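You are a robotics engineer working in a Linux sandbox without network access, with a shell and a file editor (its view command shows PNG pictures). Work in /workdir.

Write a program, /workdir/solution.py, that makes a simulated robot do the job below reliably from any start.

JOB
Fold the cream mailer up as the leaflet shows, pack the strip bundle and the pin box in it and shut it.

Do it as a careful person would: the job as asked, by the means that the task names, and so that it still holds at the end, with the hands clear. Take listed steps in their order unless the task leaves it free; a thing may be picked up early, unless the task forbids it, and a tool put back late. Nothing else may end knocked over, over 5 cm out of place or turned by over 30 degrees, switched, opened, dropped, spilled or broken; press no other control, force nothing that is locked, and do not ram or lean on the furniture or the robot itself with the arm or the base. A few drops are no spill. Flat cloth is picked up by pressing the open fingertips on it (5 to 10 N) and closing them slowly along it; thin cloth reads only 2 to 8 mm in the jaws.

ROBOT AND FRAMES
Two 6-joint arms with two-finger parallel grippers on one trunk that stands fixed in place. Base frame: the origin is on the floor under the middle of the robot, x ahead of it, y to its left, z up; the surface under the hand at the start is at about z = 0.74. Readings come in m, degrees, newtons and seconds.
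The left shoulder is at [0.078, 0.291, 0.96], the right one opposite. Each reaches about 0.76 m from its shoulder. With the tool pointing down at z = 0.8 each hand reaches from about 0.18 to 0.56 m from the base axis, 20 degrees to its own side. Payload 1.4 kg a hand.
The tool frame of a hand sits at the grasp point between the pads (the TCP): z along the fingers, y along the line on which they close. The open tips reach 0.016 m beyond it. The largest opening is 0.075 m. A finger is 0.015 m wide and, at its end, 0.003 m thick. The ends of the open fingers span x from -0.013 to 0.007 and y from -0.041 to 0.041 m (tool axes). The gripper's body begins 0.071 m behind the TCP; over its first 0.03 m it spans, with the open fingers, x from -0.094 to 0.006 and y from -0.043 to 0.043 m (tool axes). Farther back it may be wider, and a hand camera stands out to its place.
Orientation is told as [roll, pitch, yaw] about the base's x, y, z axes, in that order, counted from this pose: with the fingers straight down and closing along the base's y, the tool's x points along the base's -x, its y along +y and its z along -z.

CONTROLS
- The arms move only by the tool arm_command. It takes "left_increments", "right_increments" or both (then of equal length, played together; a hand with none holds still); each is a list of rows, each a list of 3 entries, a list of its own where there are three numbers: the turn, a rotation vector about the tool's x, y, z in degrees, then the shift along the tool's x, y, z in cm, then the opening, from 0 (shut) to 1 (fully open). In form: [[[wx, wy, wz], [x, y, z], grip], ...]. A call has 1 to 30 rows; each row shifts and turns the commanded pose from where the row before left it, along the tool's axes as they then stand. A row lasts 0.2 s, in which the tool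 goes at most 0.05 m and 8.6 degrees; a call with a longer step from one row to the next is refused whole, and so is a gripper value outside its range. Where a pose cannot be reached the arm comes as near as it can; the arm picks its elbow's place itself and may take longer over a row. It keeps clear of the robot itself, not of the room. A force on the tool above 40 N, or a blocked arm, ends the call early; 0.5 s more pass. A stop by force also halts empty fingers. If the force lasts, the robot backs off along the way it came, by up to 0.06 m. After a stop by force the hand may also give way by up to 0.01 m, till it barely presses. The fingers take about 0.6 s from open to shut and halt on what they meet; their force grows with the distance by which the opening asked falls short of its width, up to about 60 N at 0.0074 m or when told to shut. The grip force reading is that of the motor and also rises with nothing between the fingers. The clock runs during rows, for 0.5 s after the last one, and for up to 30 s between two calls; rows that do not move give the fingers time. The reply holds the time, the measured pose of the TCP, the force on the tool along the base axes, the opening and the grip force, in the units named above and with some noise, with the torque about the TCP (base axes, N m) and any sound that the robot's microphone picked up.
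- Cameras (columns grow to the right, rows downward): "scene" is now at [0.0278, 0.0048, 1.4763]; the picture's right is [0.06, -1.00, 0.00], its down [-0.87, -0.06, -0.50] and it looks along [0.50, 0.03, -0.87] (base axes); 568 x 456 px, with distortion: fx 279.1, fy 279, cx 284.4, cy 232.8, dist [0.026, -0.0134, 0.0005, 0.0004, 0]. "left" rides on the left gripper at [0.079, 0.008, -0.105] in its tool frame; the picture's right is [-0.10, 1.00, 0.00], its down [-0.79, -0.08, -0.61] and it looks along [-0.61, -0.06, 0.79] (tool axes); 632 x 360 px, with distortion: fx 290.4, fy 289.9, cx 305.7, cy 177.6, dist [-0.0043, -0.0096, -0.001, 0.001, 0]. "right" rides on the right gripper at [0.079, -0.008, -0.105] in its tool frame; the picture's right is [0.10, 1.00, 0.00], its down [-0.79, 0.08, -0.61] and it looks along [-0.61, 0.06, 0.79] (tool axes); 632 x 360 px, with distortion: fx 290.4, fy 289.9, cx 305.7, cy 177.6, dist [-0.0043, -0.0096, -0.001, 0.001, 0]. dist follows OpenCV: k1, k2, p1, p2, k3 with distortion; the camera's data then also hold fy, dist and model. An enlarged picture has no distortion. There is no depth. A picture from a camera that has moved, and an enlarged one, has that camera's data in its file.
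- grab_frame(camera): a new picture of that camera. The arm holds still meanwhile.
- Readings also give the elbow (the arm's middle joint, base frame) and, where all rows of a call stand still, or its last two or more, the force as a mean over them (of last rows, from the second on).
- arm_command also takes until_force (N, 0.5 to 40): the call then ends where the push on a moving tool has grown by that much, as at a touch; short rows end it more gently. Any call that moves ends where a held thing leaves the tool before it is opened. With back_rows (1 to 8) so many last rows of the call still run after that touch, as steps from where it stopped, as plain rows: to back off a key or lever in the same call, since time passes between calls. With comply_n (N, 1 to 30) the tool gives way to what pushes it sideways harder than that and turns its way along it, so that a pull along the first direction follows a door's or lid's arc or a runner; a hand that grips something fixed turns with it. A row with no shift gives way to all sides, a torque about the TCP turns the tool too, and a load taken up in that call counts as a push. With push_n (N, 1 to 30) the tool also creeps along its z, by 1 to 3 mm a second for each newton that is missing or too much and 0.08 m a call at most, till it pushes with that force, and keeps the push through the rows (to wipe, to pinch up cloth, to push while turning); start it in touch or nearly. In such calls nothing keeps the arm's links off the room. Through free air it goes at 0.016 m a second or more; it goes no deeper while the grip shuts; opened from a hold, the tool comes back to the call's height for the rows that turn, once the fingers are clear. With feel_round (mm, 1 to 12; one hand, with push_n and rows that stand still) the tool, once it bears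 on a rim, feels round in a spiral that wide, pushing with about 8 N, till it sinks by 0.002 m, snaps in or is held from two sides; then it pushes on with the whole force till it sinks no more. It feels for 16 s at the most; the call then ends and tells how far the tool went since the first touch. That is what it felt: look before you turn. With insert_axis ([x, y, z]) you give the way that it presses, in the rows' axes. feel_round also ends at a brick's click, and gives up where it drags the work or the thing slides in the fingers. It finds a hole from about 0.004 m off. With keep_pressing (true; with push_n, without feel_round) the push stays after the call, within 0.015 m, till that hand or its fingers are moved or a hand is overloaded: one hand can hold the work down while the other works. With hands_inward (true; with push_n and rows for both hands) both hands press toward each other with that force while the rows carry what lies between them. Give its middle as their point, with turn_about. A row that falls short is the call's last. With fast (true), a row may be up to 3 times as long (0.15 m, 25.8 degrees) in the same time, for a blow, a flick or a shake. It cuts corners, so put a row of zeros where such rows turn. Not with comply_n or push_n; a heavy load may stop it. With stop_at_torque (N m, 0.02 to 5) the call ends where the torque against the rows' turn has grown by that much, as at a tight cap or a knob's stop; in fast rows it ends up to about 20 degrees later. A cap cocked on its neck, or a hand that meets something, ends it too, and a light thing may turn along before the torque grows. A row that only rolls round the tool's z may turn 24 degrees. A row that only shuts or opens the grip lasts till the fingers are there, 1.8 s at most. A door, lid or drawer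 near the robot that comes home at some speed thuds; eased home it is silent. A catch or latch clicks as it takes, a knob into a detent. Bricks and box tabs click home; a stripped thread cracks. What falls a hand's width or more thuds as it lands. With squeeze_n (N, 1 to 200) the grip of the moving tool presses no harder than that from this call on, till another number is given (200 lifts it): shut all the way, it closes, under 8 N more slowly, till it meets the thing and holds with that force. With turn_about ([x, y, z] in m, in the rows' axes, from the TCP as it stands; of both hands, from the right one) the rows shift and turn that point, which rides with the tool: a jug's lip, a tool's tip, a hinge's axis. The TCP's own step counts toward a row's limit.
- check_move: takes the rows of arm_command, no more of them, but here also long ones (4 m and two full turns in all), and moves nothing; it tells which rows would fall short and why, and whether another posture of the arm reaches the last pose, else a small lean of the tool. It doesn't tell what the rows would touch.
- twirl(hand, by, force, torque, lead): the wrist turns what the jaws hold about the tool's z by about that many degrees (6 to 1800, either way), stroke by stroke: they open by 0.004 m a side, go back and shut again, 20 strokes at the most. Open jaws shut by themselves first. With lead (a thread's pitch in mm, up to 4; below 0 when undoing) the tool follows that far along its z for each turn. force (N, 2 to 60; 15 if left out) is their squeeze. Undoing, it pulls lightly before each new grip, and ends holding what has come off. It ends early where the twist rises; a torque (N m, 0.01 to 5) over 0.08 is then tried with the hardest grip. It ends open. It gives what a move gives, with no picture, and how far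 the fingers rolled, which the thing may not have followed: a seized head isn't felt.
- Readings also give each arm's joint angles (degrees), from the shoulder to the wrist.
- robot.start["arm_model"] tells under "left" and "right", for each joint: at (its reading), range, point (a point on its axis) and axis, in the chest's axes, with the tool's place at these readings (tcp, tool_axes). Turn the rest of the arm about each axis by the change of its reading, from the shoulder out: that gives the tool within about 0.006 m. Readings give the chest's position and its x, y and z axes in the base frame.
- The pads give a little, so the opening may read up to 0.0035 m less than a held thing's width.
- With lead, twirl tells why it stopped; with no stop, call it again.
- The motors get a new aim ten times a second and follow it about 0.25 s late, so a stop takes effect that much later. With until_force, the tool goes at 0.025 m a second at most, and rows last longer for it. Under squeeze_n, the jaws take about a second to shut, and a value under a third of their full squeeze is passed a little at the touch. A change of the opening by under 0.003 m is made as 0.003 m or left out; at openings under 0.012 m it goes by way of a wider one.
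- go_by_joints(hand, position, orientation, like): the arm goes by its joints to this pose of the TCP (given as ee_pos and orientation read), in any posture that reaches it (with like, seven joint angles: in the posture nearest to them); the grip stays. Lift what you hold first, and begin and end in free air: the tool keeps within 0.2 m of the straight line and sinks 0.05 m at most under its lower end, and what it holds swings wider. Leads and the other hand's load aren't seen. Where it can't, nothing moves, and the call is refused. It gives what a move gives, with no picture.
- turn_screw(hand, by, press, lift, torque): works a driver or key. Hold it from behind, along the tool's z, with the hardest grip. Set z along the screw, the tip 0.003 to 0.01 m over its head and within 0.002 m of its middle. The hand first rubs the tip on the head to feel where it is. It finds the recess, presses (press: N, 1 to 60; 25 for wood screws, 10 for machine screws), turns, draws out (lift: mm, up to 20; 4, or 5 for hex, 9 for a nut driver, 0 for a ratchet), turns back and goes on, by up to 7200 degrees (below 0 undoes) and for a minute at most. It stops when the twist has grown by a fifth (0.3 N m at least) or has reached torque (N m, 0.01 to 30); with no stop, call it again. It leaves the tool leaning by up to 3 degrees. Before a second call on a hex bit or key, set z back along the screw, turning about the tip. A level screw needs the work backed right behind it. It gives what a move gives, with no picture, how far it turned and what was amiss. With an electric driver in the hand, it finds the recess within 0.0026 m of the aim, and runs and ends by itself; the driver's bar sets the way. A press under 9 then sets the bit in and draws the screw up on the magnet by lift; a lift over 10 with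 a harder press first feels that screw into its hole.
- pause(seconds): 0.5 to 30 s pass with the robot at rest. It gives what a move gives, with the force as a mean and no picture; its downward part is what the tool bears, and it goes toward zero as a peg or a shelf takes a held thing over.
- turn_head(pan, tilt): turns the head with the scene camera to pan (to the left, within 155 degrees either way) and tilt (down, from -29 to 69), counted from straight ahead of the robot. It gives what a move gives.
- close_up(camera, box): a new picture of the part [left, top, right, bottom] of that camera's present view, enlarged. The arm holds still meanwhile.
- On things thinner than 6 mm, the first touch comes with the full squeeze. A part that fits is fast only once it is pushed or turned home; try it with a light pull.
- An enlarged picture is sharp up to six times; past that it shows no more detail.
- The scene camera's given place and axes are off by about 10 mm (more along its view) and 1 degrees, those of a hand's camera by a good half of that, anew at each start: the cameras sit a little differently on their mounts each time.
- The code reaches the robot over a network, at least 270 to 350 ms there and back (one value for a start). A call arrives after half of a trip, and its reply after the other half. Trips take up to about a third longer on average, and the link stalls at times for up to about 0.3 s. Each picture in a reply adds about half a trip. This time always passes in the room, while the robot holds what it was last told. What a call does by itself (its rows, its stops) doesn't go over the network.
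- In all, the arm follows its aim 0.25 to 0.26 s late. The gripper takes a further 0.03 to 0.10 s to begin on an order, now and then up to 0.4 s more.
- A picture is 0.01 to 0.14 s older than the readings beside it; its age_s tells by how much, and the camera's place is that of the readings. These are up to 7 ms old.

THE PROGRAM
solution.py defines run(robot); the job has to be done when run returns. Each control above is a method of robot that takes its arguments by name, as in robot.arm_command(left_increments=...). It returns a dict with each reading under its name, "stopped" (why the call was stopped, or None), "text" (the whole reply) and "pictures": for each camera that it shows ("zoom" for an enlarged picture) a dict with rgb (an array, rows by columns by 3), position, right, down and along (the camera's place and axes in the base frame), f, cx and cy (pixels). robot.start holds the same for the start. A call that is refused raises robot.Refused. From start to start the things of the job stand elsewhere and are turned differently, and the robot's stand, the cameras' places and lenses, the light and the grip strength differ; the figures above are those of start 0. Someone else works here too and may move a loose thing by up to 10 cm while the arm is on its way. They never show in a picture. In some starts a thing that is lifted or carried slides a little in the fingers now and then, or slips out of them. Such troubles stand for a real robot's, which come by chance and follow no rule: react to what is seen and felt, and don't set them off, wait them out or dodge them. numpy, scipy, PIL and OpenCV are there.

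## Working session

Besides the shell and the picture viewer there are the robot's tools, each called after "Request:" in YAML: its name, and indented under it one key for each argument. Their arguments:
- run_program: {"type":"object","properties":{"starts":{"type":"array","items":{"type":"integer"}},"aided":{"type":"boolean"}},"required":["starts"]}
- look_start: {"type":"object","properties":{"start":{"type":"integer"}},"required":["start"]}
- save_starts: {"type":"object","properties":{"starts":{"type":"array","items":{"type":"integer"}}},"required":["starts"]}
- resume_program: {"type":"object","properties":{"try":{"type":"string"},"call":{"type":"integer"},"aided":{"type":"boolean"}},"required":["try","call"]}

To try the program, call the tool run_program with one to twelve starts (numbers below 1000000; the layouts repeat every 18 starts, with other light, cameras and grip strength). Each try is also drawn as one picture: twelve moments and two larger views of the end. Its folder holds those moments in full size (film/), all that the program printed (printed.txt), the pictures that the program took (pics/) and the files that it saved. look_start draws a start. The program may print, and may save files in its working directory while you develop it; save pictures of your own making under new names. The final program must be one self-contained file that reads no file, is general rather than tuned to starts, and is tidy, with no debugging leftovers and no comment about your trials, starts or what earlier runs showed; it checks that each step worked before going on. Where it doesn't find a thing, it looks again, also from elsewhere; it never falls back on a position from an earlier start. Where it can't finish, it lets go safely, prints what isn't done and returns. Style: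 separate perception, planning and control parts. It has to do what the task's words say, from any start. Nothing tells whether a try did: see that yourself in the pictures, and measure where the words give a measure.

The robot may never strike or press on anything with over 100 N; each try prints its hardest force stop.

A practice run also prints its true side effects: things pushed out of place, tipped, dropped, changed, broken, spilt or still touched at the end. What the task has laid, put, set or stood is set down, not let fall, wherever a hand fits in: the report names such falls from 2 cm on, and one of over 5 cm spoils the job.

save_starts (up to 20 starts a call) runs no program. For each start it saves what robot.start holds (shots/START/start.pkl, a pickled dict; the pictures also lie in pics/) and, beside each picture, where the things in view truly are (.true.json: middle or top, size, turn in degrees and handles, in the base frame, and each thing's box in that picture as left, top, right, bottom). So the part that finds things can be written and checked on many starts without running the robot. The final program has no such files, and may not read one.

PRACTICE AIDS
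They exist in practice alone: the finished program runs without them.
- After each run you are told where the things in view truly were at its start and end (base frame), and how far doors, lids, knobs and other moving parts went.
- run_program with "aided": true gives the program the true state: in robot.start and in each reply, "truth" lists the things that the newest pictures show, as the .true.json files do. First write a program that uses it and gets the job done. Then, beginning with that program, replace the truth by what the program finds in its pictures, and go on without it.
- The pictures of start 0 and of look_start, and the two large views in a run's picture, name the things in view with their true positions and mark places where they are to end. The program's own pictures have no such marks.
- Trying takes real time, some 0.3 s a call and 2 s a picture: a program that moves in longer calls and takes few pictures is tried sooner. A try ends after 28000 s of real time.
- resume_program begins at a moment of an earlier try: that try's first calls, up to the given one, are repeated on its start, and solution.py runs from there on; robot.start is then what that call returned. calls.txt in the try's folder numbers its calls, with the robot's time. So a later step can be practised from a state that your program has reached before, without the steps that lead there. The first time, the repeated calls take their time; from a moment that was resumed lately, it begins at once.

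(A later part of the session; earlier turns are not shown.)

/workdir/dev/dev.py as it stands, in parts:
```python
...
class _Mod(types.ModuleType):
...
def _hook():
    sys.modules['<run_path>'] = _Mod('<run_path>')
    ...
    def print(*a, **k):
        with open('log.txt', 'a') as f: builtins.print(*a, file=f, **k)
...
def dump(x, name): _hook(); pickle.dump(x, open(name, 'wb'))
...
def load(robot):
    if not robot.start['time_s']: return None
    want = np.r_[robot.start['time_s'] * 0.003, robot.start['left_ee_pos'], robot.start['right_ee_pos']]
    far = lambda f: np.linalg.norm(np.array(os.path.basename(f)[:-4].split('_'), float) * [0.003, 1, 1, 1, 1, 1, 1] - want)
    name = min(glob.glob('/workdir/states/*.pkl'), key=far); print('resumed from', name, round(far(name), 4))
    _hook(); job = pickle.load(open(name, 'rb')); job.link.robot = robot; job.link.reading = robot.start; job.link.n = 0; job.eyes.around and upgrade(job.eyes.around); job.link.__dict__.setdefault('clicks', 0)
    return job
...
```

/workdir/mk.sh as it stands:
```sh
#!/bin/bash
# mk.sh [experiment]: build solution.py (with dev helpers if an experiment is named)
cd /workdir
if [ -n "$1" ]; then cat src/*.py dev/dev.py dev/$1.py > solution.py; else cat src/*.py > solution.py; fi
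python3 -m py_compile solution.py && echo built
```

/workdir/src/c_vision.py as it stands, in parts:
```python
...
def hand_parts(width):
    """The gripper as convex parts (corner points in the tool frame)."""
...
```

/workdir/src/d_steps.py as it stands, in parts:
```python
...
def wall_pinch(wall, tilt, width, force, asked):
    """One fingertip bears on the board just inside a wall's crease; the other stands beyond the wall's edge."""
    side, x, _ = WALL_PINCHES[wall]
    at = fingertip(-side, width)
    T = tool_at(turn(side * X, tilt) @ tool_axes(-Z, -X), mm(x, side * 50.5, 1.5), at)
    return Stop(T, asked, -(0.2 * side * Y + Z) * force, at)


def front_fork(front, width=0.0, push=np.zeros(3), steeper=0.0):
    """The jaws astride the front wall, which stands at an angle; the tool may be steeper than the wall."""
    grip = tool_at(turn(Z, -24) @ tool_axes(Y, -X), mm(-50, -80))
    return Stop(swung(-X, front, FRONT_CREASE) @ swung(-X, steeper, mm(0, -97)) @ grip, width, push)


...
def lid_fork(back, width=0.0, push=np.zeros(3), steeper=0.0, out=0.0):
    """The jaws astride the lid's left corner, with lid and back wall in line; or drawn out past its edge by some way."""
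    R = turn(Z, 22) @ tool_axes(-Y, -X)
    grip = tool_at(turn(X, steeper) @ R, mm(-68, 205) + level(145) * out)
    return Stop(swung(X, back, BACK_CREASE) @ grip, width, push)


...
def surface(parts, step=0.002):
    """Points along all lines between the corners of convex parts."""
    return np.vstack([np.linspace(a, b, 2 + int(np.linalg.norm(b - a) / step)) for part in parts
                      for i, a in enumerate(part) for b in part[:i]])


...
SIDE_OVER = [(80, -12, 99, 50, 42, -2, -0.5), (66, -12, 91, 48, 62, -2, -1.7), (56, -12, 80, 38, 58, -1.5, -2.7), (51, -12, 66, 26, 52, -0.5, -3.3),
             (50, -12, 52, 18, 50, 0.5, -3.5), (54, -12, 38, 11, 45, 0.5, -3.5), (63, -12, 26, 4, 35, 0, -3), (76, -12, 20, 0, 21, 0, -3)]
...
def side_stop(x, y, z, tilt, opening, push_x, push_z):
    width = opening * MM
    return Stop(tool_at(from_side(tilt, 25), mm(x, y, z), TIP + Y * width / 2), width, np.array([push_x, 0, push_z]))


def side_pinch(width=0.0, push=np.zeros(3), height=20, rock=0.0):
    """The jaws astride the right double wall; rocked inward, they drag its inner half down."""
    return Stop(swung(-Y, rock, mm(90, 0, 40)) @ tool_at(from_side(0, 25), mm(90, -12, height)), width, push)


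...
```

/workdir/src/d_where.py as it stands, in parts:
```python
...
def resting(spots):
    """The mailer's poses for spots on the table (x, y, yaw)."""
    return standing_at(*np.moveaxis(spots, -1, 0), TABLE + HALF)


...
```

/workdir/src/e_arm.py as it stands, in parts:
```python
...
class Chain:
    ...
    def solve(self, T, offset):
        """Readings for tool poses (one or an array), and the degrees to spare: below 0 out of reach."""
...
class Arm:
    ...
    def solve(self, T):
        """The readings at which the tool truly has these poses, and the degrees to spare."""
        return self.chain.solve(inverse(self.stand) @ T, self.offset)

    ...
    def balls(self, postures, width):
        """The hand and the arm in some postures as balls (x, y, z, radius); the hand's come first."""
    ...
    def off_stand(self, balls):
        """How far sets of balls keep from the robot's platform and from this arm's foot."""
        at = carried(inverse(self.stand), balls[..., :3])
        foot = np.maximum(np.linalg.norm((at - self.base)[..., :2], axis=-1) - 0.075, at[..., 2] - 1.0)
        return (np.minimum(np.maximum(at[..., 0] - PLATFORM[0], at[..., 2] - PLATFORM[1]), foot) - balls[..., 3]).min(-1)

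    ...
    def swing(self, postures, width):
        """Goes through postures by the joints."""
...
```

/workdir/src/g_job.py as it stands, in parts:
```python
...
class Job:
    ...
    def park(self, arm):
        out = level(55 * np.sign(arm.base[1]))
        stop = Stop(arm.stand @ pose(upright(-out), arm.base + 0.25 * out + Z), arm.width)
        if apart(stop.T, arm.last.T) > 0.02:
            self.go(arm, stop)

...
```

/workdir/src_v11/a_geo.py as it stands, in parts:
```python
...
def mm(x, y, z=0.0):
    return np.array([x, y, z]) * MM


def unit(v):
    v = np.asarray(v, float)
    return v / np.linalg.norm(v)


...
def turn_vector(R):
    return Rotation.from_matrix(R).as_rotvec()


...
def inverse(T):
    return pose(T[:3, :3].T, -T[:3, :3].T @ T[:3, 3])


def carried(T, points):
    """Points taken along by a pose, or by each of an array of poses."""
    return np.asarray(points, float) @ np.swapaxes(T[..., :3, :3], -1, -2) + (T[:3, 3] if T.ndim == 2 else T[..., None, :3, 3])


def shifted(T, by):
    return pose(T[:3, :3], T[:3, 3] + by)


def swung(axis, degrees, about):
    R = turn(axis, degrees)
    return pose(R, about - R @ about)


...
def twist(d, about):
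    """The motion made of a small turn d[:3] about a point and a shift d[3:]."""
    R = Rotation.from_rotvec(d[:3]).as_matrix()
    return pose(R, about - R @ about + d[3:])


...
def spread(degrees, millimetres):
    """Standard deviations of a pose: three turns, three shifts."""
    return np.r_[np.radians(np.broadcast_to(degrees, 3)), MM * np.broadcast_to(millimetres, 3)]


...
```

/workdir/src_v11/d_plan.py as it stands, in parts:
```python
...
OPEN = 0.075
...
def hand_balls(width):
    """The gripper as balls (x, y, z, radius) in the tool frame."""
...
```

```bash
cd /workdir; cat src/c_vision.py
```

```text
# ================================================================ perception

def paint(image, uv, value):
    """Fills the hull of some places in an image."""
    if len(uv) > 2:
        cv2.fillConvexPoly(image, cv2.convexHull(np.rint(uv * 8).astype(np.int32)), value, shift=3)


class View:
    """A picture, with its camera's lens and pose (x right, y down, z along)."""

    def __init__(self, picture):
        self.rgb = np.asarray(picture['rgb'])
        U, _, V = np.linalg.svd(np.c_[picture['right'], picture['down'], picture['along']])
        self.told = pose(U @ V, picture['position'])
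        self.T = self.told.copy()
        self.f = np.array([picture['f'], picture.get('fy', picture['f'])], float)
        self.c = np.array([picture['cx'], picture['cy']], float)
        self.dist = np.array(picture.get('dist', np.zeros(5)), float)
        self.size = np.array(self.rgb.shape[1::-1])
        self.smooth = cv2.GaussianBlur(self.rgb.astype(np.float32), (0, 0), 0.7)
        logs = np.log(self.smooth + 25)
        self.light, self.tint, self.redness = logs[..., 0], logs[..., 0] - logs[..., 2], logs[..., 0] - logs[..., 1]
        self.warm = self.card = self.blue = None
        self.hidden = np.zeros(self.rgb.shape[:2], bool)
        self.spread = spread(1e-4, 1e-3)

    def local(self, points):
        return (points - self.T[:3, 3]) @ self.T[:3, :3]

    def pixel(self, C):
        z = np.maximum(C[..., 2], 1e-3)
        x, y = np.clip(C[..., 0] / z, -1.6, 1.6), np.clip(C[..., 1] / z, -1.6, 1.6)
        k1, k2, p1, p2, k3 = self.dist
        r2 = x * x + y * y
        k = 1 + r2 * (k1 + r2 * (k2 + r2 * k3))
        xy = np.stack([x * k + 2 * p1 * x * y + p2 * (r2 + 2 * x * x),
                       y * k + p1 * (r2 + 2 * y * y) + 2 * p2 * x * y], -1)
        return xy * self.f + self.c

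    def project(self, points):
        return self.pixel(self.local(points))

    def rays(self, uv):
        uv = np.asarray(uv, float)
        C = np.concatenate([(uv - self.c) / self.f, np.ones(uv.shape[:-1] + (1,))], -1)
        for _ in range(5):
            C[..., :2] += (uv - self.pixel(C)) / self.f
        return C @ self.T[:3, :3].T

    def on_plane(self, uv, z):
        d = self.rays(uv)
        return self.T[:3, 3] + d * ((z - self.T[2, 3]) / d[..., 2:])

    def sample(self, image, uv):
        return ndimage.map_coordinates(image, [uv[..., 1], uv[..., 0]], order=1, mode='nearest')

    def open_at(self, uv, margin=3):
        inside = np.all((uv > margin) & (uv < self.size - 1 - margin), -1)
        ij = np.clip(np.rint(uv).astype(int), 0, self.size - 1)
        return inside & ~self.hidden[ij[..., 1], ij[..., 0]]

    def slope(self, points, normals):
        """How far each point moves along its image normal (pixels) for a shift of the point (m)."""
        C, n = self.local(points), normals * self.f
        return (np.c_[n, -np.sum(n * C[:, :2], 1) / C[:, 2]] / C[:, 2:]) @ self.T[:3, :3].T

    def cover(self, parts):
        """The pixels that some convex parts take up."""
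        mask = np.zeros(self.hidden.shape, np.uint8)
        for part in parts:
            C = self.local(part)
            paint(mask, self.pixel(C[C[:, 2] > 0.004]), 1)
        return mask > 0

    def hide(self, parts):
        self.hidden |= ndimage.binary_dilation(self.cover(parts), iterations=3)

    def table_tint(self, parts=()):
        """The tint of the bare table in this camera's pictures."""
        uv = self.project(lattice(np.arange(0.28, 0.62, 0.005), np.arange(-0.3, 0.6, 0.005), [TABLE]).reshape(-1, 3))
        uv = uv[self.open_at(uv) & (self.sample(self.cover(parts).astype(float), uv) == 0)]
        if len(uv) < 50:
            raise Trouble('the table is not in view')
        return np.percentile(self.sample(self.tint, uv), 35)

    def weigh(self, table_tint):
        """Tells card from table: it is warmer in colour, or so bright that it has lost its colour. Glare also pales what is blue."""
        self.warm = self.tint - table_tint + 0.25 * np.clip((self.smooth[..., 0] - 232) / 23, 0, 1)
        self.card = np.clip((self.warm - 0.08) / 0.04, -1, 1)
        blue = self.smooth[..., 2] + 25
        self.blue = blue * (1 - np.exp(self.tint - table_tint)) - np.interp(blue, (190, 260), (17, 0))
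        return self

    def hide_balls(self, balls):
        mask, C = np.zeros(self.hidden.shape, np.uint8), self.local(balls[:, :3])
        for (u, v), centre, radius in zip(self.pixel(C), C, balls[:, 3]):
            if centre[2] > 0.4 * np.linalg.norm(centre):
                cv2.circle(mask, (round(u), round(v)), round(self.f[0] * (radius + 0.003) / centre[2]), 1, -1)
        self.hidden |= mask > 0


def find_edges(view, image, uv, normals, reach):
    """Along each normal, the offset in pixels of the best high-to-low step, and whether there is one."""
    s = np.arange(-reach - 1, reach + 1.01, 0.5)
    line = uv[:, None] + normals[:, None] * s[None, :, None]
    across = normals[:, None, ::-1] * [1, -1]
    value = sum(view.sample(image, line + k * across) for k in (-1.5, 0, 1.5)) / 3
    drop = value[:, :-4] - value[:, 4:]
    s = s[2:-2]
    peak = (drop[:, 1:-1] >= drop[:, :-2]) & (drop[:, 1:-1] >= drop[:, 2:]) & view.open_at(line[:, 3:-3])
    score = np.where(peak, np.minimum(drop[:, 1:-1], 0.2) * np.exp(-0.5 * (s[1:-1] / reach) ** 2), 0)
    k = score.argmax(1) + 1
    i = np.arange(len(k))
    a, b, c = drop[i, k - 1], drop[i, k], drop[i, k + 1]
    fine = np.clip(0.5 * (a - c) / np.minimum(a - 2 * b + c, -1e-9), -0.5, 0.5)
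    return s[k] + 0.5 * fine, score.max(1) > 0.03


def robust_step(J, errors, H0, pull, reach):
    """One step of a fit that discounts stray edges; gives the step and its information matrix."""
    step = np.zeros(len(H0))
    for scale in (reach, 0.5 * reach, 0.3 * reach, 0.3 * reach):
        w = 1 / (1 + ((errors - J @ step) / max(scale, 0.7)) ** 2) ** 2 / max(1.0, 0.4 * reach) ** 2
        H = H0 + J.T @ (J * w[:, None])
        step = np.linalg.solve(H, J.T @ (w * errors) - H0 @ pull)
    return step, H


# The outline of one finger as the hand's camera sees it: tool x, distance from the pad, tool z (mm).
FINGER_OUTLINE = np.array([(-45, 1.7, -29), (-7.2, 0, 16), (6, 0, 16), (6, 2.6, 16), (6.1, 7.3, -10.6), (6.6, 24.5, -52.9)])
TIP = np.array([0, 0, 0.016])


def fit_mount(view, mount, width):
    """The camera's pose in the tool frame, from where the open fingers show. None if they do not."""
    cuts = [(i, (k + 0.5) / count) for i, count in enumerate((14, 4, 1, 10, 14)) for k in range(count)]
    along = np.array([FINGER_OUTLINE[i + 1] - FINGER_OUTLINE[i] for i, _ in cuts]) * MM
    points = np.array([FINGER_OUTLINE[i] * MM + s * d for (i, s), d in zip(cuts, along)]) + Y * width / 2
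    points, along = np.r_[points, points * [1, -1, 1]], np.r_[along, along * [-1, 1, -1]]
    dark = -np.log(view.smooth.mean(2) + 60)
    H0 = np.diag(spread(0.5, 6) ** -2)
    view.T = mount.copy()
    for reach in (30, 25, 20, 14, 10, 6, 4, 3, 2, 2):
        uv = view.project(points)
        t = view.project(points + 0.01 * along) - uv
        normals = t[:, ::-1] * [1, -1] / np.linalg.norm(t, axis=1, keepdims=True)
        normals *= np.sign(normals[25, 0])
        offset, ok = find_edges(view, dark, uv, normals, reach)
        g = view.slope(points, normals)
        step, _ = robust_step(-np.c_[np.cross(points - TIP, g), g][ok], offset[ok], H0, untwist(view.T, mount, TIP), reach)
        view.T = twist(step, TIP) @ view.T
    return view.T.copy() if np.mean(ok & (np.abs(offset) < 1.2)) > 0.8 else None


def hand_parts(width):
    """The gripper as convex parts (corner points in the tool frame)."""
    sections = [(16, -7.2, 0, 2.6), (-10.6, -29.5, 1, 7.3), (-38, -53, 2, 18.5), (-56, -94, 2.5, 25), (-64, -94, 2.5, 25)]
    rings = [block((back, 6.3), (inner, outer), (z,)) + Y * width / 2 for z, back, inner, outer in sections]
    finger = [np.r_[a, b] for a, b in zip(rings, rings[1:])]
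    rack = max(48, width / 2 / MM + 25)
    return finger + [part * [1, -1, 1] for part in finger] + [
        block((-96, 8), (-rack, rack), (-62, -92)), block((-74, -14), (-30, 30), (-92, -190)),
        block((72, 98), (-14, 14), (-100, -130)), block((-14, 72), (-8, 8), (-116, -130))]


def unhidden(frames, eye, points, owners):
    """Which of some points on the mailer no other panel hides."""
    ok = np.ones(len(points), bool)
    for k, name in enumerate(NAMES):
        W = inverse(frames[name])
        e, q = carried(W, eye), carried(W, points)
        near = np.flatnonzero(ok & (owners != k) & (q[:, 2] * np.sign(e[2]) < 0.5 * HALF))
        s = (e[2] - HALF * np.sign(e[2])) / (e[2] - q[near, 2])
        ok[near[in_polygon(e[:2] + s[:, None] * (q[near, :2] - e[:2]), SHAPE.outline[name])]] = False
    return ok


Edges = namedtuple('Edges', 'points uv normals owners offsets found cover')


def seek_edges(mailer, view, reach):
    """The mailer's edges as a view should show them, and how far off it does show them.

    Its outline is a step in colour; a cut edge that faces the camera is a dark stripe."""
    frames, eye = mailer.frames(), view.T[:3, 3]
    F = np.array([frames[name] for name in NAMES])[SHAPE.owners]
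    P = np.einsum('nij,nj->ni', F[:, :3, :3], SHAPE.points) + F[:, :3, 3]
    out, face = np.einsum('nij,nj->ni', F[:, :3, :3], SHAPE.normals), F[:, :3, 2]
    dot = lambda a, b: np.sum(a * b, 1, keepdims=True)
    lift = HALF * face * np.sign(dot(face, eye - P))
    across = np.cross(np.cross(face, out), P - eye)
    across /= np.linalg.norm(across, axis=1, keepdims=True) + 1e-9
    across *= np.sign(dot(across, np.where(dot(out, eye - P) > 0, -lift, out)))
    uv = view.project(P)
    along = view.project(P + MM * np.cross(face, out)) - uv
    n = along[:, ::-1] * [1, -1] / (np.linalg.norm(along, axis=1, keepdims=True) + 1e-9)
    n *= np.sign(dot(n, view.project(P + MM * across) - uv))
    stripe = dot(n, view.project(P - lift) - view.project(P + lift))
    crease, cover = SHAPE.creases, view.cover(mailer.slabs())
    covered = lambda points, normals: view.sample(cover.astype(np.float32), view.project(points) + 3 * normals) > 0.3
    rim = P + np.where(crease[:, None], HALF * across, -lift * np.sign(stripe))
    dark = ~crease & (stripe[:, 0] > 0.8)
    dark[dark] = unhidden(frames, eye, (P + MM * out)[dark], SHAPE.owners[dark])
    kinds = [(view.warm, rim, n, ~covered(rim, n)), (view.warm, P - HALF * across, -n, crease & ~covered(P - HALF * across, -n)),
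             (view.light, P + lift, n, dark), (view.light, rim, -n, dark & covered(rim, n))]
    columns = []
    for image, points, normals, wanted in kinds:
        uv = view.project(points)
        use = wanted & view.open_at(uv) & (view.local(points)[:, 2] > 0.03)
        columns.append((points[use], uv[use], normals[use], SHAPE.owners[use], *find_edges(view, image, uv[use], normals[use], reach)))
    return Edges(*map(np.concatenate, zip(*columns)), cover)


def fit_mailer(start, views, box_spread, angle_spread, reaches=(10, 6, 4, 3, 2, 2)):
    """Moves the mailer, its creases and the cameras till the cut edges lie on those in the pictures."""
    m = Mailer(start.T, start.angles)
    nf = len(FOLDS)
    size = 6 + nf + 6 * len(views)
    sd = np.concatenate([box_spread, np.radians([angle_spread.get(name, 0.01) for name in FOLDS])] + [v.spread for v in views])
    first = [v.T.copy() for v in views]
    for reach in reaches:
        frames = m.frames()
        pull = np.concatenate([untwist(m.T, start.T, m.T[:3, 3]), np.radians([m.angles[k] - start.angles[k] for k in FOLDS])]
                              + [untwist(v.T, T, v.T[:3, 3]) for v, T in zip(views, first)])
        rows, errors, m.support = [], [], []
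        for i, v in enumerate(views):
            P, _, n, owner, offset, ok, _ = seek_edges(m, v, reach)
            m.support.append((int(np.sum(ok & (np.abs(offset) < 1.5))), len(ok)))
            P, n, owner = P[ok], n[ok], owner[ok]
            g = v.slope(P, n)
            J = np.zeros((len(P), size))
            J[:, :6] = np.c_[np.cross(P - m.T[:3, 3], g), g]
            for j, name in enumerate(FOLDS):
                T, (at, axis) = frames[name], SHAPE.hinge[name]
                J[:, 6 + j] = SHAPE.moved_by[owner, j] * (np.cross(P - carried(T, at), g) @ (T[:3, :3] @ axis))
            J[:, 6 + nf + 6 * i:12 + nf + 6 * i] = -np.c_[np.cross(P - v.T[:3, 3], g), g]
            rows.append(J)
            errors.append(offset[ok])
        step, H = robust_step(np.vstack(rows), np.concatenate(errors), np.diag(sd ** -2), pull, reach)
        m.T = twist(step[:6], m.T[:3, 3]) @ m.T
        for j, name in enumerate(FOLDS):
            m.angles[name] += math.degrees(step[6 + j])
        for i, v in enumerate(views):
            v.T = twist(step[6 + nf + 6 * i:12 + nf + 6 * i], v.T[:3, 3]) @ v.T
    m.cov = np.linalg.inv(H)
    return m


def agreement(mailer, views):
    """How well the pictures bear a state of the mailer out: edges found, less those missed, and card where card should be."""
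    total = 0
    for view in views:
        edges = seek_edges(mailer, view, 2.5)
        pixel = np.linalg.norm(view.T[:3, 3] - mailer.T[:3, 3]) / view.f[0]
        total += np.sum(2 * edges.found * np.exp(-0.5 * (edges.offsets / 1.5) ** 2) - 0.8)
        total += view.card[edges.cover & ~view.hidden].sum() * (pixel / 0.007) ** 2
    return total


def search_folds(mailer, views, ranges):
    """Tries each doubtful crease over its range of angles, and keeps those that suit the pictures best.

    A side flap is tried straight and bent, as it rests after it was rolled part of the way or all of it."""
    for name, (low, high) in ranges.items():
        bends = [{'top' + name[-1]: top, 'inner' + name[-1]: inner} for top, inner in ((2, 2), (25, 25), (48, 62), (78, 101))]
        trials = [mailer.with_angles({name: angle, **bend}) for angle in np.arange(low, high + 1, 2.5) for bend in (bends if 'outer' in name else [{}])]
        mailer = max(trials, key=lambda trial: agreement(trial, views) - 0.05 * abs(trial.angles[name] - mailer.angles[name]))
    return mailer


def refit(mailer, views, ranges):
    """The mailer near where it is taken to be, with the creases that have a range of angles given, as the pictures show it."""
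    box_spread, cameras, loose = spread((0.2, 0.2, 2), (5, 5, 1)), [view.T for view in views], dict.fromkeys(mailer.loose(), 1.5)
    ranges = {name: ends for name, ends in ranges.items() if name in loose}
    rough = fit_mailer(mailer, views, box_spread, {**loose, **{name: (high - low) / 2 for name, (low, high) in ranges.items()}})
    fine = fit_mailer(search_folds(rough, views, ranges), views, box_spread, loose, (4, 3, 2, 2))
    fine.angles.update({name: angle for name, angle in mailer.angles.items() if name not in loose})
    for view, T in zip(views[1:], cameras[1:]):
        view.T = T
    return fine


def match_parts(view, score, parts, T, turns, reach, step):
    """Shifts and turns a thing, made of (convex part, weight), to where it covers the highest scores. Gives its pose and how well it fits."""
    eye, centre = view.T[:3, 3], T[:3, 3]
    shadow = lambda P: ((eye + (P - eye) * (centre[2] - eye[2]) / (P[:, 2:] - eye[2]) - centre) / step)[:, 1::-1]
    trials = [swung(Z, angle, centre) @ T for angle in turns]
    shadows = [[(shadow(carried(trial, part)), weight) for part, weight in parts] for trial in trials]
    n, m = math.ceil(max(np.abs(uv).max() for shapes in shadows for uv, _ in shapes)), math.ceil(reach / step)
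    axis = np.arange(-n - m, n + m + 1) * step
    places = centre + lattice(axis, axis, [0])[:, :, 0]
    uv = view.project(places)
    seen = view.open_at(uv) & (view.local(places)[..., 2] > 0.02)
    field, results = (view.sample(score, uv) * seen).astype(np.float32), []
    for trial, shapes in zip(trials, shadows):
        template = np.zeros((2 * n + 1, 2 * n + 1), np.float32)
        for outline, weight in shapes:
            paint(template, outline + n, weight)
        _, top, _, (j, i) = cv2.minMaxLoc(cv2.matchTemplate(field, template, cv2.TM_CCORR))
        results.append((top, shifted(trial, np.array([i - m, j - m, 0]) * step), top / np.abs(template).sum()))
    return max(results, key=lambda result: result[0])[1:]


def find_mailer(mailer, view, reach, turns):
    """The mailer, folded as it is taken to be, wherever within reach a view shows it best."""
    parts = [(slab, 1) for slab in Mailer(np.eye(4), mailer.angles).slabs()]
    T, _ = match_parts(view, view.card, parts, mailer.T, np.arange(-turns, turns, 3), reach, 0.004)
    return Mailer(T, mailer.angles)


def find_item(name, view, T, reach):
    """Where a thing to pack lies, within reach of a pose: the bundle has two red ends, the pin box is blue. None if it does not show."""
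    length, width, height = np.array(ITEMS[name]) / 2
    slab = lambda a, b, margin=0: block((a - margin, b + margin), (-width - margin, width + margin), (-height, height))
    parts = [(slab(-length, length, 9), -0.6), (slab(-length, length), 1)]
    if name == 'strip bundle':
        score, parts = (view.redness - 0.4) / 0.15, parts + [(slab(-0.3 * length, 0.3 * length), 0)]
    else:
        score = view.blue / 7
    score = np.clip(ndimage.grey_closing(score, 3), -1, 1)
    T, _ = match_parts(view, score, parts, T, np.arange(0, 180, 6), reach, 0.003)
    T, fit = match_parts(view, score, parts, T, np.arange(-7, 7.1, 1), 0.012, 0.001)
    return T if fit > 0.45 else None


class Surroundings:
    """What else stands on the table, from a picture of it all, and the front edge.

    What lies round the items is low; what hides the view far back is tall; the rest are heaps."""
    LOW, HEAP, TALL, STEP = TABLE + 0.028, TABLE + 0.075, TABLE + 0.3, 0.004

    def __init__(self, view, mailer, items):
        self.xs, self.ys = np.arange(0.1, 0.95, self.STEP), np.arange(-0.6, 0.8, self.STEP)
        places = lattice(self.xs, self.ys, [TABLE])[:, :, 0]
        uv, x = view.project(places), places[..., 0]
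        on_mailer = ndimage.binary_dilation(view.cover(mailer.slabs()), iterations=4)
        seen = view.open_at(uv) & (view.sample(on_mailer.astype(float), uv) == 0)
        light, warm = view.sample(view.light, uv), view.sample(view.warm, uv)
        marks = seen & ((ndimage.gaussian_gradient_magnitude(light, 1) > 0.035) | (np.abs(warm) > 0.1))
        middle = seen & (np.abs(places[..., 1] - 0.1) < 0.38)
        barred = (np.sum(marks & middle, 1) > 0.7 * middle.sum(1)) & (self.xs < 0.35)
        self.front = self.xs[barred].max(initial=self.xs[0])
        self.marks = marks & (x > self.front + 0.01)
        closed = ndimage.binary_fill_holes(ndimage.binary_closing(self.marks, iterations=4))
        solid = closed & ndimage.binary_dilation(ndimage.binary_opening(closed, np.ones((9, 9))), iterations=5)
        labels, _ = ndimage.label(solid)
        near_items = cdist(places.reshape(-1, 3), [T[:3, 3] for T in items]).min(1).reshape(x.shape) < 0.06
        low = solid & np.isin(labels, labels[near_items]) | near_items
        behind, bearing = solid & ~low & (x > 0.4), np.degrees(np.arctan2(places[..., 1] - view.T[1, 3], x - view.T[0, 3]))
        tall = behind & np.isin(np.rint(bearing), np.rint(bearing[behind & (x > 0.87), None]) + np.arange(-3, 4))
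        self.to_low, self.to_heap, self.to_tall = map(self.distances, (low, behind, tall))

    def distances(self, mask):
        """How far each cell is from a mask; below zero inside it."""
        return (ndimage.distance_transform_edt(~mask) - ndimage.distance_transform_edt(mask)) * self.STEP

    def cells(self, points):
        return tuple(np.clip(np.rint((points[..., k] - axis[0]) / self.STEP).astype(int), 0, len(axis) - 1) for k, axis in enumerate((self.xs, self.ys)))

    def clearance(self, points, low=True):
        """How far points are from these things, or from all but the low ones."""
        cells, kinds = self.cells(points), [(self.to_tall, self.TALL), (self.to_heap, self.HEAP)] + low * [(self.to_low, self.LOW)]
        gaps = [(far[cells], points[..., 2] - top) for far, top in kinds]
        return np.min([np.where(above > 0, np.hypot(np.maximum(beside, 0), above), beside) for beside, above in gaps], 0)
```

```bash
cd /workdir; cat lib.py | head -30; cat > dev/p1.py <<'EOF'
def rows_for(a, Ts, ws):
    out = []
    for T, w in zip(Ts, ws):
        D, a = inverse(a) @ T, T
        out.append([np.degrees(turn_vector(D[:3, :3])).tolist(), (100 * D[:3, 3]).tolist(), w / OPEN])
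    return out
def run(robot):
    job = Job(robot); L, R = job.left, job.right; rng = np.random.default_rng(1); out = []
    for a in (L, R): job.park(a)
    B = resting(np.array([.385, .24, -80.])); B[2, 3] += .12
    L.swing([L.solve(B @ front_fork(90).T)[0]], 0)
    far = shifted(B @ side_pinch().T, B[:3, 0] * .08)
    R.swing([R.solve(far)[0]], 0)
    for k in range(260):
        B = resting(np.array([.385, .23, -80.]) + rng.normal(size=3) * [.02, .02, 6]); B[2, 3] += .02
        wl, wr = rng.choice([0, .03]), rng.choice([0, .018, .035, .06])
        TL = B @ swung(Y, rng.normal() * 6, mm(-50, -56, 23)) @ front_fork(90).T
        TR = B @ twist(rng.normal(size=6) * spread(7, 8), mm(90, 0, 20)) @ (side_pinch(rock=10).T if k % 3 else side_stop(*SIDE_OVER[rng.integers(8)]).T)
        Ts = [shifted(TR, B[:3, 0] * d) for d in np.r_[.1, np.linspace(.05, -.062, 29)]]
        r = robot.check_move(left_increments=rows_for(L.aim, [TL] * 30, [wl] * 30), right_increments=rows_for(R.aim, Ts, [wr] * 30))
        if k < 2: print(r['text'][:700])
        out.append(('pair', TL, wl, Ts, wr, r['text']))
    job.park(R)
    for k in range(200):
        B = resting(np.array([.42, .22, -10.]) + rng.normal(size=3) * [.0, .06, 15])
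        w = rng.choice([0, .03, .055])
        T = B @ [front_fork(rng.uniform(45, 90)).T, lid_fork(rng.uniform(120, 156)).T, wall_pinch('front', rng.uniform(0, 58), .06, 0, 0).T][k % 3]
        T = twist(rng.normal(size=6) * spread(5, 8), T[:3, 3]) @ T
        g = L.off_stand(L.balls(L.solve(T)[0], w)[:, :-4])[0]
        Ts = [shifted(T, X * (d - g)) for d in np.r_[.08, np.linspace(.045, -.039, 29)]]
        r = robot.check_move(left_increments=rows_for(L.aim, Ts, [w] * 30))
        if k < 2: print(r['text'][:700])
        out.append(('body', None, None, Ts, w, r['text']))
    job.link.robot = None; job.link.reading = None; job.link.__dict__.pop('truth', None)
    dump((L, R, out), 'probe.pkl')
EOF
./mk.sh p1
```

```text
import glob as _g
for _f in sorted(_g.glob('/workdir/src/*.py'))+['/workdir/dev/dev.py']: exec(compile(open(_f).read(),_f,'exec'))
def grid(ims,cols,out='/workdir/tmp/a.png'):
    h=max(i.shape[0] for i in ims); w=max(i.shape[1] for i in ims); W=np.zeros((h*((len(ims)+cols-1)//cols),w*cols,3),np.uint8)
    for k,i in enumerate(ims): W[k//cols*h:k//cols*h+i.shape[0],k%cols*w:k%cols*w+i.shape[1]]=i
    cv2.imwrite(out,W[...,::-1])
def state(run,k):
    """the job as pickled at checkpoint k of a run"""
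    d=glob.glob(f'/workdir/runs/{run}*')[0]; L=open(d+'/log.txt').read()
    n=re.search(rf'checkpoint {k}: call \d+ (\S+)',L)
    _hook(); return pickle.load(open('/workdir/states/'+n.group(1),'rb'))
built
```

Request:
run_program:
  starts: [1]
  aided: true

```text
start 1: the program ran to its end; ended at 193 s after 465 calls; force stops 0; side effects: none; picture: runs/080_start1/film.png
truly, at the start (base frame, m): cream mailer middle [0.453, 0.214, 0.741], turned -110.0 degrees; strip bundle middle [0.465, -0.153, 0.756], turned -76.0 degrees; cream mailer inside top [0.457, 0.212, 0.743], turned -110.0 degrees; pin box middle [0.377, -0.175, 0.756], turned -83.0 degrees; cream mailer front wall middle [0.373, 0.244, 0.741], turned to 0.0 degrees (shut 90.0, open 0.0); cream mailer right front ear middle [0.334, 0.135, 0.741], turned to -0.0 degrees (shut 90.0, open 0.0); cream mailer left front ear middle [0.414, 0.351, 0.741], turned to -0.0 degrees (shut 90.0, open 0.0); cream mailer right outer wall middle [0.41, 0.098, 0.741], turned to -0.0 degrees (shut 90.0, open 0.0); cream mailer left outer wall middle [0.496, 0.329, 0.741], turned to -0.0 degrees (shut 90.0, open 0.0); cream mailer right wall top middle [0.399, 0.068, 0.741], turned to 0.0 degrees (shut 90.0, open 0.0); cream mailer back wall middle [0.534, 0.184, 0.741], turned to -0.0 degrees (shut 90.0, open 0.0); cream mailer left wall top middle [0.507, 0.36, 0.741], turned to 0.0 degrees (shut 90.0, open 0.0); cream mailer right inner wall middle [0.387, 0.037, 0.741], turned to 0.0 degrees (shut 90.0, open 0.0); cream mailer right back ear middle [0.492, 0.076, 0.741], turned to 0.0 degrees (shut 90.0, open 0.0); cream mailer left back ear middle [0.572, 0.292, 0.741], turned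 to 0.0 degrees (shut 90.0, open 0.0); cream mailer left inner wall middle [0.519, 0.39, 0.741], turned to 0.0 degrees (shut 90.0, open 0.0)
truly, at the end (base frame, m): cream mailer middle [0.453, 0.214, 0.741], turned -110.0 degrees; strip bundle middle [0.465, -0.153, 0.756], turned -76.0 degrees; cream mailer inside top [0.457, 0.212, 0.743], turned -110.0 degrees; pin box middle [0.377, -0.175, 0.756], turned -83.0 degrees; cream mailer front wall middle [0.373, 0.244, 0.741], turned to 0.0 degrees (shut 90.0, open 0.0); cream mailer left front ear middle [0.414, 0.351, 0.741], turned to -0.0 degrees (shut 90.0, open 0.0); cream mailer right front ear middle [0.334, 0.135, 0.741], turned to -0.0 degrees (shut 90.0, open 0.0); cream mailer left outer wall middle [0.496, 0.329, 0.741], turned to -0.0 degrees (shut 90.0, open 0.0); cream mailer left wall top middle [0.507, 0.36, 0.741], turned to 0.0 degrees (shut 90.0, open 0.0); cream mailer right outer wall middle [0.41, 0.098, 0.741], turned to -0.0 degrees (shut 90.0, open 0.0); cream mailer left inner wall middle [0.519, 0.39, 0.741], turned to 0.0 degrees (shut 90.0, open 0.0); cream mailer right wall top middle [0.399, 0.068, 0.741], turned to 0.0 degrees (shut 90.0, open 0.0); cream mailer back wall middle [0.534, 0.184, 0.741], turned to -0.0 degrees (shut 90.0, open 0.0); cream mailer left back ear middle [0.572, 0.292, 0.741], turned to 0.0 degrees (shut 90.0, open 0.0); cream mailer right inner wall middle [0.387, 0.037, 0.741], turned to 0.0 degrees (shut 90.0, open 0.0); cream mailer right back ear middle [0.492, 0.076, 0.741], turned to 0.0 degrees (shut 90.0, open 0.0)
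truly, parts that move: cream mailer front wall turns from 90 (shut) to 0 (open) degrees: 0 at the start, 0 to 0 on the way, 0 at the end; cream mailer right front ear turns from 90 (shut) to 0 (open) degrees: -0 at the start, -0 to -0 on the way, -0 at the end; cream mailer left front ear turns from 90 (shut) to 0 (open) degrees: -0 at the start, -0 to -0 on the way, -0 at the end; cream mailer right outer wall turns from 90 (shut) to 0 (open) degrees: -0 at the start, -0 to -0 on the way, -0 at the end; cream mailer left outer wall turns from 90 (shut) to 0 (open) degrees: -0 at the start, -0 to -0 on the way, -0 at the end; cream mailer right wall top turns from 90 (shut) to 0 (open) degrees: 0 at the start, 0 to 0 on the way, 0 at the end; cream mailer back wall turns from 90 (shut) to 0 (open) degrees: -0 at the start, -0 to -0 on the way, -0 at the end; cream mailer left wall top turns from 90 (shut) to 0 (open) degrees: 0 at the start, 0 to 0 on the way, 0 at the end
```

```bash
cd /workdir; head -c 1500 runs/080_start1/log.txt; cat > tmp/pr.py <<'EOF'
from lib import *
import lib
lib._hook()
L,R,out=pickle.load(open('runs/080_start1/probe.pkl','rb'))
import collections
C=collections.Counter()
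for kind,TL,wl,Ts,w,text in out:
    m=re.findall(r'row (\d+): ([^;]*);',text)
    C[kind,m[0][1] if m else None, bool(m) and int(m[0][0])<3]+=1
print(C)
EOF
python3 tmp/pr.py 2>&1 | tail -3 || true; ls lib.py; echo $PYTHONPATH
```

```text
right hand would fall short: row 23, 24, 25, 26, 27, 28, 29, 30 (row 23: the arm can't take that pose from this posture; short by 0.005 m and 0.0 degrees; no clear posture reaches the last pose from here; it does with the tool turned by [25.0, 7.0, 14.0] degrees about the base axes)
right hand would fall short: row 10, 11, 12, 13, 14, 15, 16, 17, 18, 19, 20, 21, 22, 23, 24, 25, 26, 27, 28, 29, 30 (row 10: the arm can't take that pose from this posture; short by 0.004 m and 0.0 degrees; no clear posture reaches the last pose from here)
left hand would fall short: row 19, 20, 21, 22, 23, 24, 25, 26, 27, 28, 29, 30 (row 19: the arm would meet the robot's body; short by 0.005 m and 0.0 degrees; no clear posture reaches the last pose from here; it does with the tool turned by [5.0, 14.0, 2.0] degrees about the base axes)
left hand would fall short: row 19, 20, 21, 22, 23, 24, 25, 26, 27, 28, 29, 30 (row 19: the arm would meet the robot's body; short by 0.006 m and 0.0 degrees; no clear posture reaches the last pose from here; it does with the tool turned by [-29.0, 5.0, -6.0] degrees about the base axes)
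Counter({('body', "the arm would meet the robot's body", False): 118, ('pair', "the arm can't take that pose from this posture", False): 100, ('body', None, False): 70, ('pair', None, False): 67, ('pair', 'the arm would meet the other arm', False): 51, ('pair', "the arm can't take that pose from this posture", True): 26, ('body', 'joint 4 at its end (1 is at the shoulder)', True): 12, ('pair', 'the arm is stretched', False): 5, ('pair', 'joint 4 at its end (1 is at the shoulder)', True): 4, ('pair', 'joint 4 at its end (1 is at the shoulder)', False): 4, ('pair', 'the arm would meet the other arm', True): 2, ('pair', "the arm would meet the robot's body", True): 1})
lib.py
```

```bash
cd /workdir; cat > tmp/pr.py <<'EOF'
from lib import *
import lib
lib._hook()
L,R,out=pickle.load(open('runs/080_start1/probe.pkl','rb'))
import collections
S={w:[surface([p],.004) for p in hand_parts(w)] for w in (0,.018,.03,.035,.055,.06)}
D=collections.defaultdict(list)
for kind,TL,wl,Ts,w,text in out:
    m=re.findall(r'\(row (\d+): ([^;]*); short by ([\d.]+)',text)
    if m and int(m[0][0])<3: continue
    k=int(m[0][0])-1 if m else 29; why=m[0][1][-22:] if m else None
    T=Ts[k]
    if m: T=shifted(T,unit(Ts[0][:3,3]-T[:3,3])*float(m[0][2]))
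    if kind=='pair':
        A=[carried(TL,p) for p in S[wl]]; B=[carried(T,p) for p in S[w]]
        d=np.array([[cKDTree(a).query(b)[0].min() for b in B] for a in A]); i,j=np.unravel_index(d.argmin(),d.shape)
        bl,br=L.balls(L.solve(TL)[0],wl)[0],R.balls(R.solve(T)[0],w)[0]
        db=cdist(bl[:,:3],br[:,:3])-bl[:,3:]-br[:,3]; n=len(hand_balls(0))
        D[kind,why].append((d.min()*1e3,db.min()*1e3,i,j,db[n:,:].min()*1e3,db[:,n:].min()*1e3,wl*1e3,w*1e3,text.startswith('left')))
    else:
        b=L.balls(L.solve(T)[0],w)[:,:-4]; g=[L.off_stand(b[:,i:i+1])[0] for i in range(b.shape[1])]
        D[kind,why].append((min(g)*1e3,np.argmin(g),w*1e3,*b[0,np.argmin(g),:3]*1e3))
for k,v in D.items():
    v=np.array(v,float); print(k,len(v)); print(np.percentile(v,[0,10,50,90,100],axis=0).round(0).T[:2])
pickle.dump(dict(D),open('tmp/prD.pkl','wb'))
for k,v in D.items():
    if k[1] and len(v)>20:
        v=np.array(v,float); key=(lambda r:tuple(r[2:4])) if k[0]=='pair' else (lambda r:(r[1],))
        G=collections.defaultdict(list)
        for r in v: G[key(r)].append(r[0])
        print(k,{tuple(int(x) for x in a):(len(b),np.percentile(b,[0,50,100]).round().tolist()) for a,b in G.items()})
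EOF
python3 tmp/pr.py
```

```text
('pair', 'pose from this posture') 100
[[  0.   1.  26.  58.  89.]
 [-15.  -2.  20.  58.  72.]]
('pair', 'uld meet the other arm') 51
[[  0.   0.   1.  27.  44.]
 [-22. -16.  -2.  10.  14.]]
('pair', None) 67
[[  0.   0.   3.  44.  80.]
 [-31. -24.   3.  41.  70.]]
('pair', 'the arm is stretched') 5
[[  1.   1.   8.  12.  13.]
 [-22. -14.  12.  16.  18.]]
('pair', '(1 is at the shoulder)') 4
[[21. 25. 40. 53. 56.]
 [ 1.  2. 11. 39. 48.]]
('body', " meet the robot's body") 118
[[-24. -12.  -2.  -0.   7.]
 [ 49.  49.  49.  49.  49.]]
('body', None) 70
[[-22. -12.   1.  33.  54.]
 [  3.  48.  49.  49.  54.]]
('pair', 'pose from this posture') {(2, 3): (2, [0.0, 1.0, 1.0]), (8, 8): (57, [0.0, 26.0, 76.0]), (2, 8): (36, [1.0, 31.0, 89.0]), (8, 9): (3, [10.0, 15.0, 43.0]), (3, 8): (2, [1.0, 1.0, 1.0])}
('pair', 'uld meet the other arm') {(3, 8): (9, [0.0, 1.0, 1.0]), (8, 8): (24, [0.0, 18.0, 44.0]), (2, 8): (12, [1.0, 2.0, 24.0]), (6, 8): (4, [0.0, 1.0, 1.0]), (8, 3): (1, [0.0, 0.0, 0.0]), (2, 3): (1, [1.0, 1.0, 1.0])}
('body', " meet the robot's body") {(49,): (118, [-24.0, -2.0, 7.0])}
```

```bash
cd /workdir; cat > tmp/pr2.py <<'EOF'
from lib import *
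import lib
lib._hook()
L,R,out=pickle.load(open('runs/080_start1/probe.pkl','rb'))
rows=[]
for kind,TL,wl,Ts,w,text in out:
    if kind!='pair': continue
    m=re.findall(r'\(row (\d+): ([^;]*); short by ([\d.]+) m and ([\d.]+)',text)
    if m and int(m[0][0])<3: continue
    k=int(m[0][0])-1 if m else 29; why=m[0][1][-12:] if m else None
    T=Ts[k]
    if m: T=shifted(T,unit(Ts[0][:3,3]-T[:3,3])*float(m[0][2]))
    q,sp=R.solve(T); ql,spl=L.solve(TL)
    rows.append((why,k,sp,spl,w,wl,q,ql,text[:5],m[0][2:] if m else ''))
for r in rows[:45]: print(r[0],r[1],'sp %.0f %.0f'%r[2:4],r[4:6],r[6].round(),r[7].round(),r[8],r[9])
EOF
python3 tmp/pr2.py | sed 's/np.float64//g; s/  */ /g'
```

```text
this posture 22 sp -4 40 ((0.06), (0.03)) [ 59. 80. 17. 61. 108. 39.] [ 0. 12. 135. 29. 72. -77.] right ('0.005', '0.0')
this posture 9 sp -5 35 ((0.0), (0.03)) [ 59. 81. 14. 83. 117. 49.] [ -1. 9. 140. 29. 66. -83.] right ('0.004', '0.0')
he other arm 24 sp 17 33 ((0.018), (0.0)) [ 57. 63. 47. 55. 114. 39.] [ 6. 18. 128. 32. 64. -85.] right ('0.005', '0.0')
None 29 sp 4 32 ((0.06), (0.03)) [ 60. 70. 34. 48. 103. 58.] [ -3. 14. 132. 32. 67. -86.] every 
this posture 11 sp -5 38 ((0.06), (0.03)) [ 59. 83. 14. 74. 120. 41.] [ 2. 12. 135. 30. 72. -80.] right ('0.004', '0.0')
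this posture 2 sp -5 29 ((0.018), (0.03)) [ 56. 82. 14. 85. 122. 58.] [ -2. 17. 129. 34. 66. -89.] right ('0.004', '0.0')
None 29 sp 66 39 ((0.018), (0.0)) [48. 52. 75. 20. 79. 47.] [ 6. 12. 136. 24. 65. -71.] every 
this posture 20 sp -4 30 ((0.06), (0.03)) [ 61. 80. 18. 67. 118. 50.] [ -9. 10. 140. 29. 59. -88.] right ('0.006', '0.0')
None 29 sp 5 40 ((0.018), (0.0)) [51. 69. 36. 47. 75. 37.] [ 3. 13. 135. 26. 69. -72.] every 
he other arm 14 sp 0 31 ((0.018), (0.0)) [ 61. 77. 29. 66. 122. 41.] [ -8. 11. 138. 30. 62. -87.] right ('0.006', '0.0')
this posture 17 sp -6 37 ((0.035), (0.03)) [ 56. 80. 14. 76. 105. 35.] [ 3. 10. 138. 27. 66. -78.] right ('0.006', '0.0')
he other arm 22 sp 2 37 ((0.06), (0.03)) [ 54. 72. 32. 65. 109. 35.] [ 8. 11. 138. 23. 66. -70.] right ('0.006', '0.0')
None 29 sp 20 35 ((0.018), (0.03)) [61. 61. 49. 42. 99. 46.] [ -0. 9. 140. 27. 66. -80.] every 
this posture 7 sp -6 34 ((0.018), (0.03)) [53. 79. 14. 77. 99. 33.] [ -5. 8. 141. 26. 67. -78.] right ('0.005', '0.0')
None 29 sp 24 46 ((0.06), (0.0)) [48. 63. 52. 33. 81. 53.] [ 4. 17. 129. 27. 67. -72.] every 
this posture 16 sp -5 28 ((0.035), (0.0)) [ 59. 81. 14. 80. 114. 55.] [ -3. 11. 137. 32. 65. -90.] right ('0.006', '0.0')
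this posture 19 sp -4 25 ((0.035), (0.0)) [ 61. 81. 14. 80. 110. 52.] [ -5. 12. 137. 32. 59. -93.] right ('0.003', '0.0')
None 29 sp 65 34 ((0.0), (0.03)) [45. 46. 90. -6. 67. 51.] [ 2. 9. 141. 20. 61. -70.] every 
this posture 17 sp -6 30 ((0.035), (0.03)) [ 62. 82. 14. 78. 115. 56.] [ -6. 6. 143. 30. 64. -88.] right ('0.004', '0.0')
None 29 sp 49 27 ((0.06), (0.03)) [ 56. 44. 112. -39. 98. 50.] [ -7. 18. 132. 31. 51. -91.] every 
this posture 15 sp -5 34 ((0.0), (0.0)) [ 58. 83. 14. 73. 117. 50.] [ -3. 15. 133. 29. 61. -84.] right ('0.006', '0.0')
this posture 15 sp -4 41 ((0.035), (0.03)) [ 54. 81. 14. 69. 103. 23.] [ 1. 13. 134. 26. 68. -73.] right ('0.004', '0.0')
None 29 sp 40 37 ((0.06), (0.0)) [55. 57. 61. 29. 91. 42.] [ 9. 9. 138. 27. 76. -69.] every 
this posture 19 sp -5 34 ((0.06), (0.03)) [ 56. 81. 14. 76. 100. 46.] [ 1. 8. 141. 27. 66. -79.] right ('0.004', '0.0')
he other arm 29 sp 18 33 ((0.018), (0.0)) [ 63. 65. 47. 52. 118. 54.] [ 0. 12. 137. 29. 63. -85.] right ('0.004', '0.0')
None 29 sp 55 34 ((0.018), (0.0)) [50. 55. 69. 16. 75. 58.] [ 1. 8. 141. 23. 69. -68.] every 
None 29 sp 3 29 ((0.035), (0.03)) [ 63. 74. 33. 53. 115. 36.] [ -4. 6. 146. 20. 57. -76.] every 
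this posture 25 sp -6 37 ((0.018), (0.0)) [ 59. 81. 14. 70. 112. 31.] [ -0. 11. 138. 24. 62. -75.] right ('0.005', '0.0')
this posture 5 sp -6 22 ((0.0), (0.0)) [ 54. 79. 14. 76. 100. 51.] [ -6. 17. 128. 37. 74. -96.] right ('0.006', '0.0')
this posture 11 sp -6 27 ((0.0), (0.03)) [ 58. 81. 14. 73. 113. 35.] [-11. 13. 135. 32. 61. -91.] right ('0.006', '0.0')
this posture 17 sp -5 29 ((0.06), (0.0)) [ 58. 82. 14. 75. 116. 52.] [ -7. 16. 133. 30. 56. -89.] right ('0.005', '0.0')
is stretched 27 sp -6 20 ((0.0), (0.03)) [ 63. 83. 14. 56. 109. 69.] [ -8. 13. 134. 36. 72. -98.] right ('0.004', '0.0')
this posture 12 sp -5 32 ((0.035), (0.0)) [ 60. 81. 14. 73. 115. 39.] [ -0. 5. 143. 27. 72. -74.] right ('0.004', '0.0')
he other arm 16 sp 15 30 ((0.0), (0.03)) [ 64. 68. 45. 49. 124. 37.] [ -4. 11. 136. 32. 69. -88.] right ('0.004', '0.0')
None 29 sp 35 27 ((0.0), (0.03)) [53. 59. 58. 30. 86. 47.] [ -5. 16. 131. 34. 63. -91.] every 
this posture 3 sp -6 32 ((0.035), (0.0)) [ 54. 80. 14. 72. 115. 31.] [ -2. 7. 143. 21. 66. -67.] right ('0.005', '0.0')
he other arm 10 sp 6 37 ((0.06), (0.0)) [ 58. 72. 36. 53. 117. 29.] [ 3. 10. 138. 27. 77. -66.] right ('0.006', '0.0')
None 29 sp 59 22 ((0.018), (0.0)) [53. 48. 88. -5. 85. 59.] [-10. 16. 133. 35. 57. -96.] every 
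this posture 25 sp -5 36 ((0.035), (0.0)) [ 62. 82. 14. 63. 115. 46.] [ -5. 12. 135. 29. 66. -82.] right ('0.006', '0.0')
None 29 sp 62 31 ((0.018), (0.0)) [53. 44. 96. -9. 86. 56.] [ 10. 5. 144. 22. 72. -61.] every 
this posture 12 sp -5 33 ((0.035), (0.0)) [ 54. 79. 14. 74. 102. 33.] [ 5. 6. 142. 25. 72. -69.] right ('0.005', '0.0')
this posture 2 sp -6 27 ((0.06), (0.03)) [ 53. 82. 14. 79. 111. 34.] [ -7. 5. 148. 19. 55. -77.] right ('0.005', '0.0')
None 29 sp 31 39 ((0.06), (0.0)) [54. 61. 56. 20. 83. 40.] [ -7. 11. 136. 28. 67. -79.] every 
this posture 10 sp -6 20 ((0.018), (0.0)) [ 54. 81. 14. 75. 102. 39.] [-11. 16. 131. 37. 62. -98.] right ('0.003', '0.0')
he other arm 16 sp 5 38 ((0.0), (0.0)) [ 54. 72. 35. 61. 110. 36.] [ 8. 11. 137. 25. 73. -66.] right ('0.006', '0.0')
```

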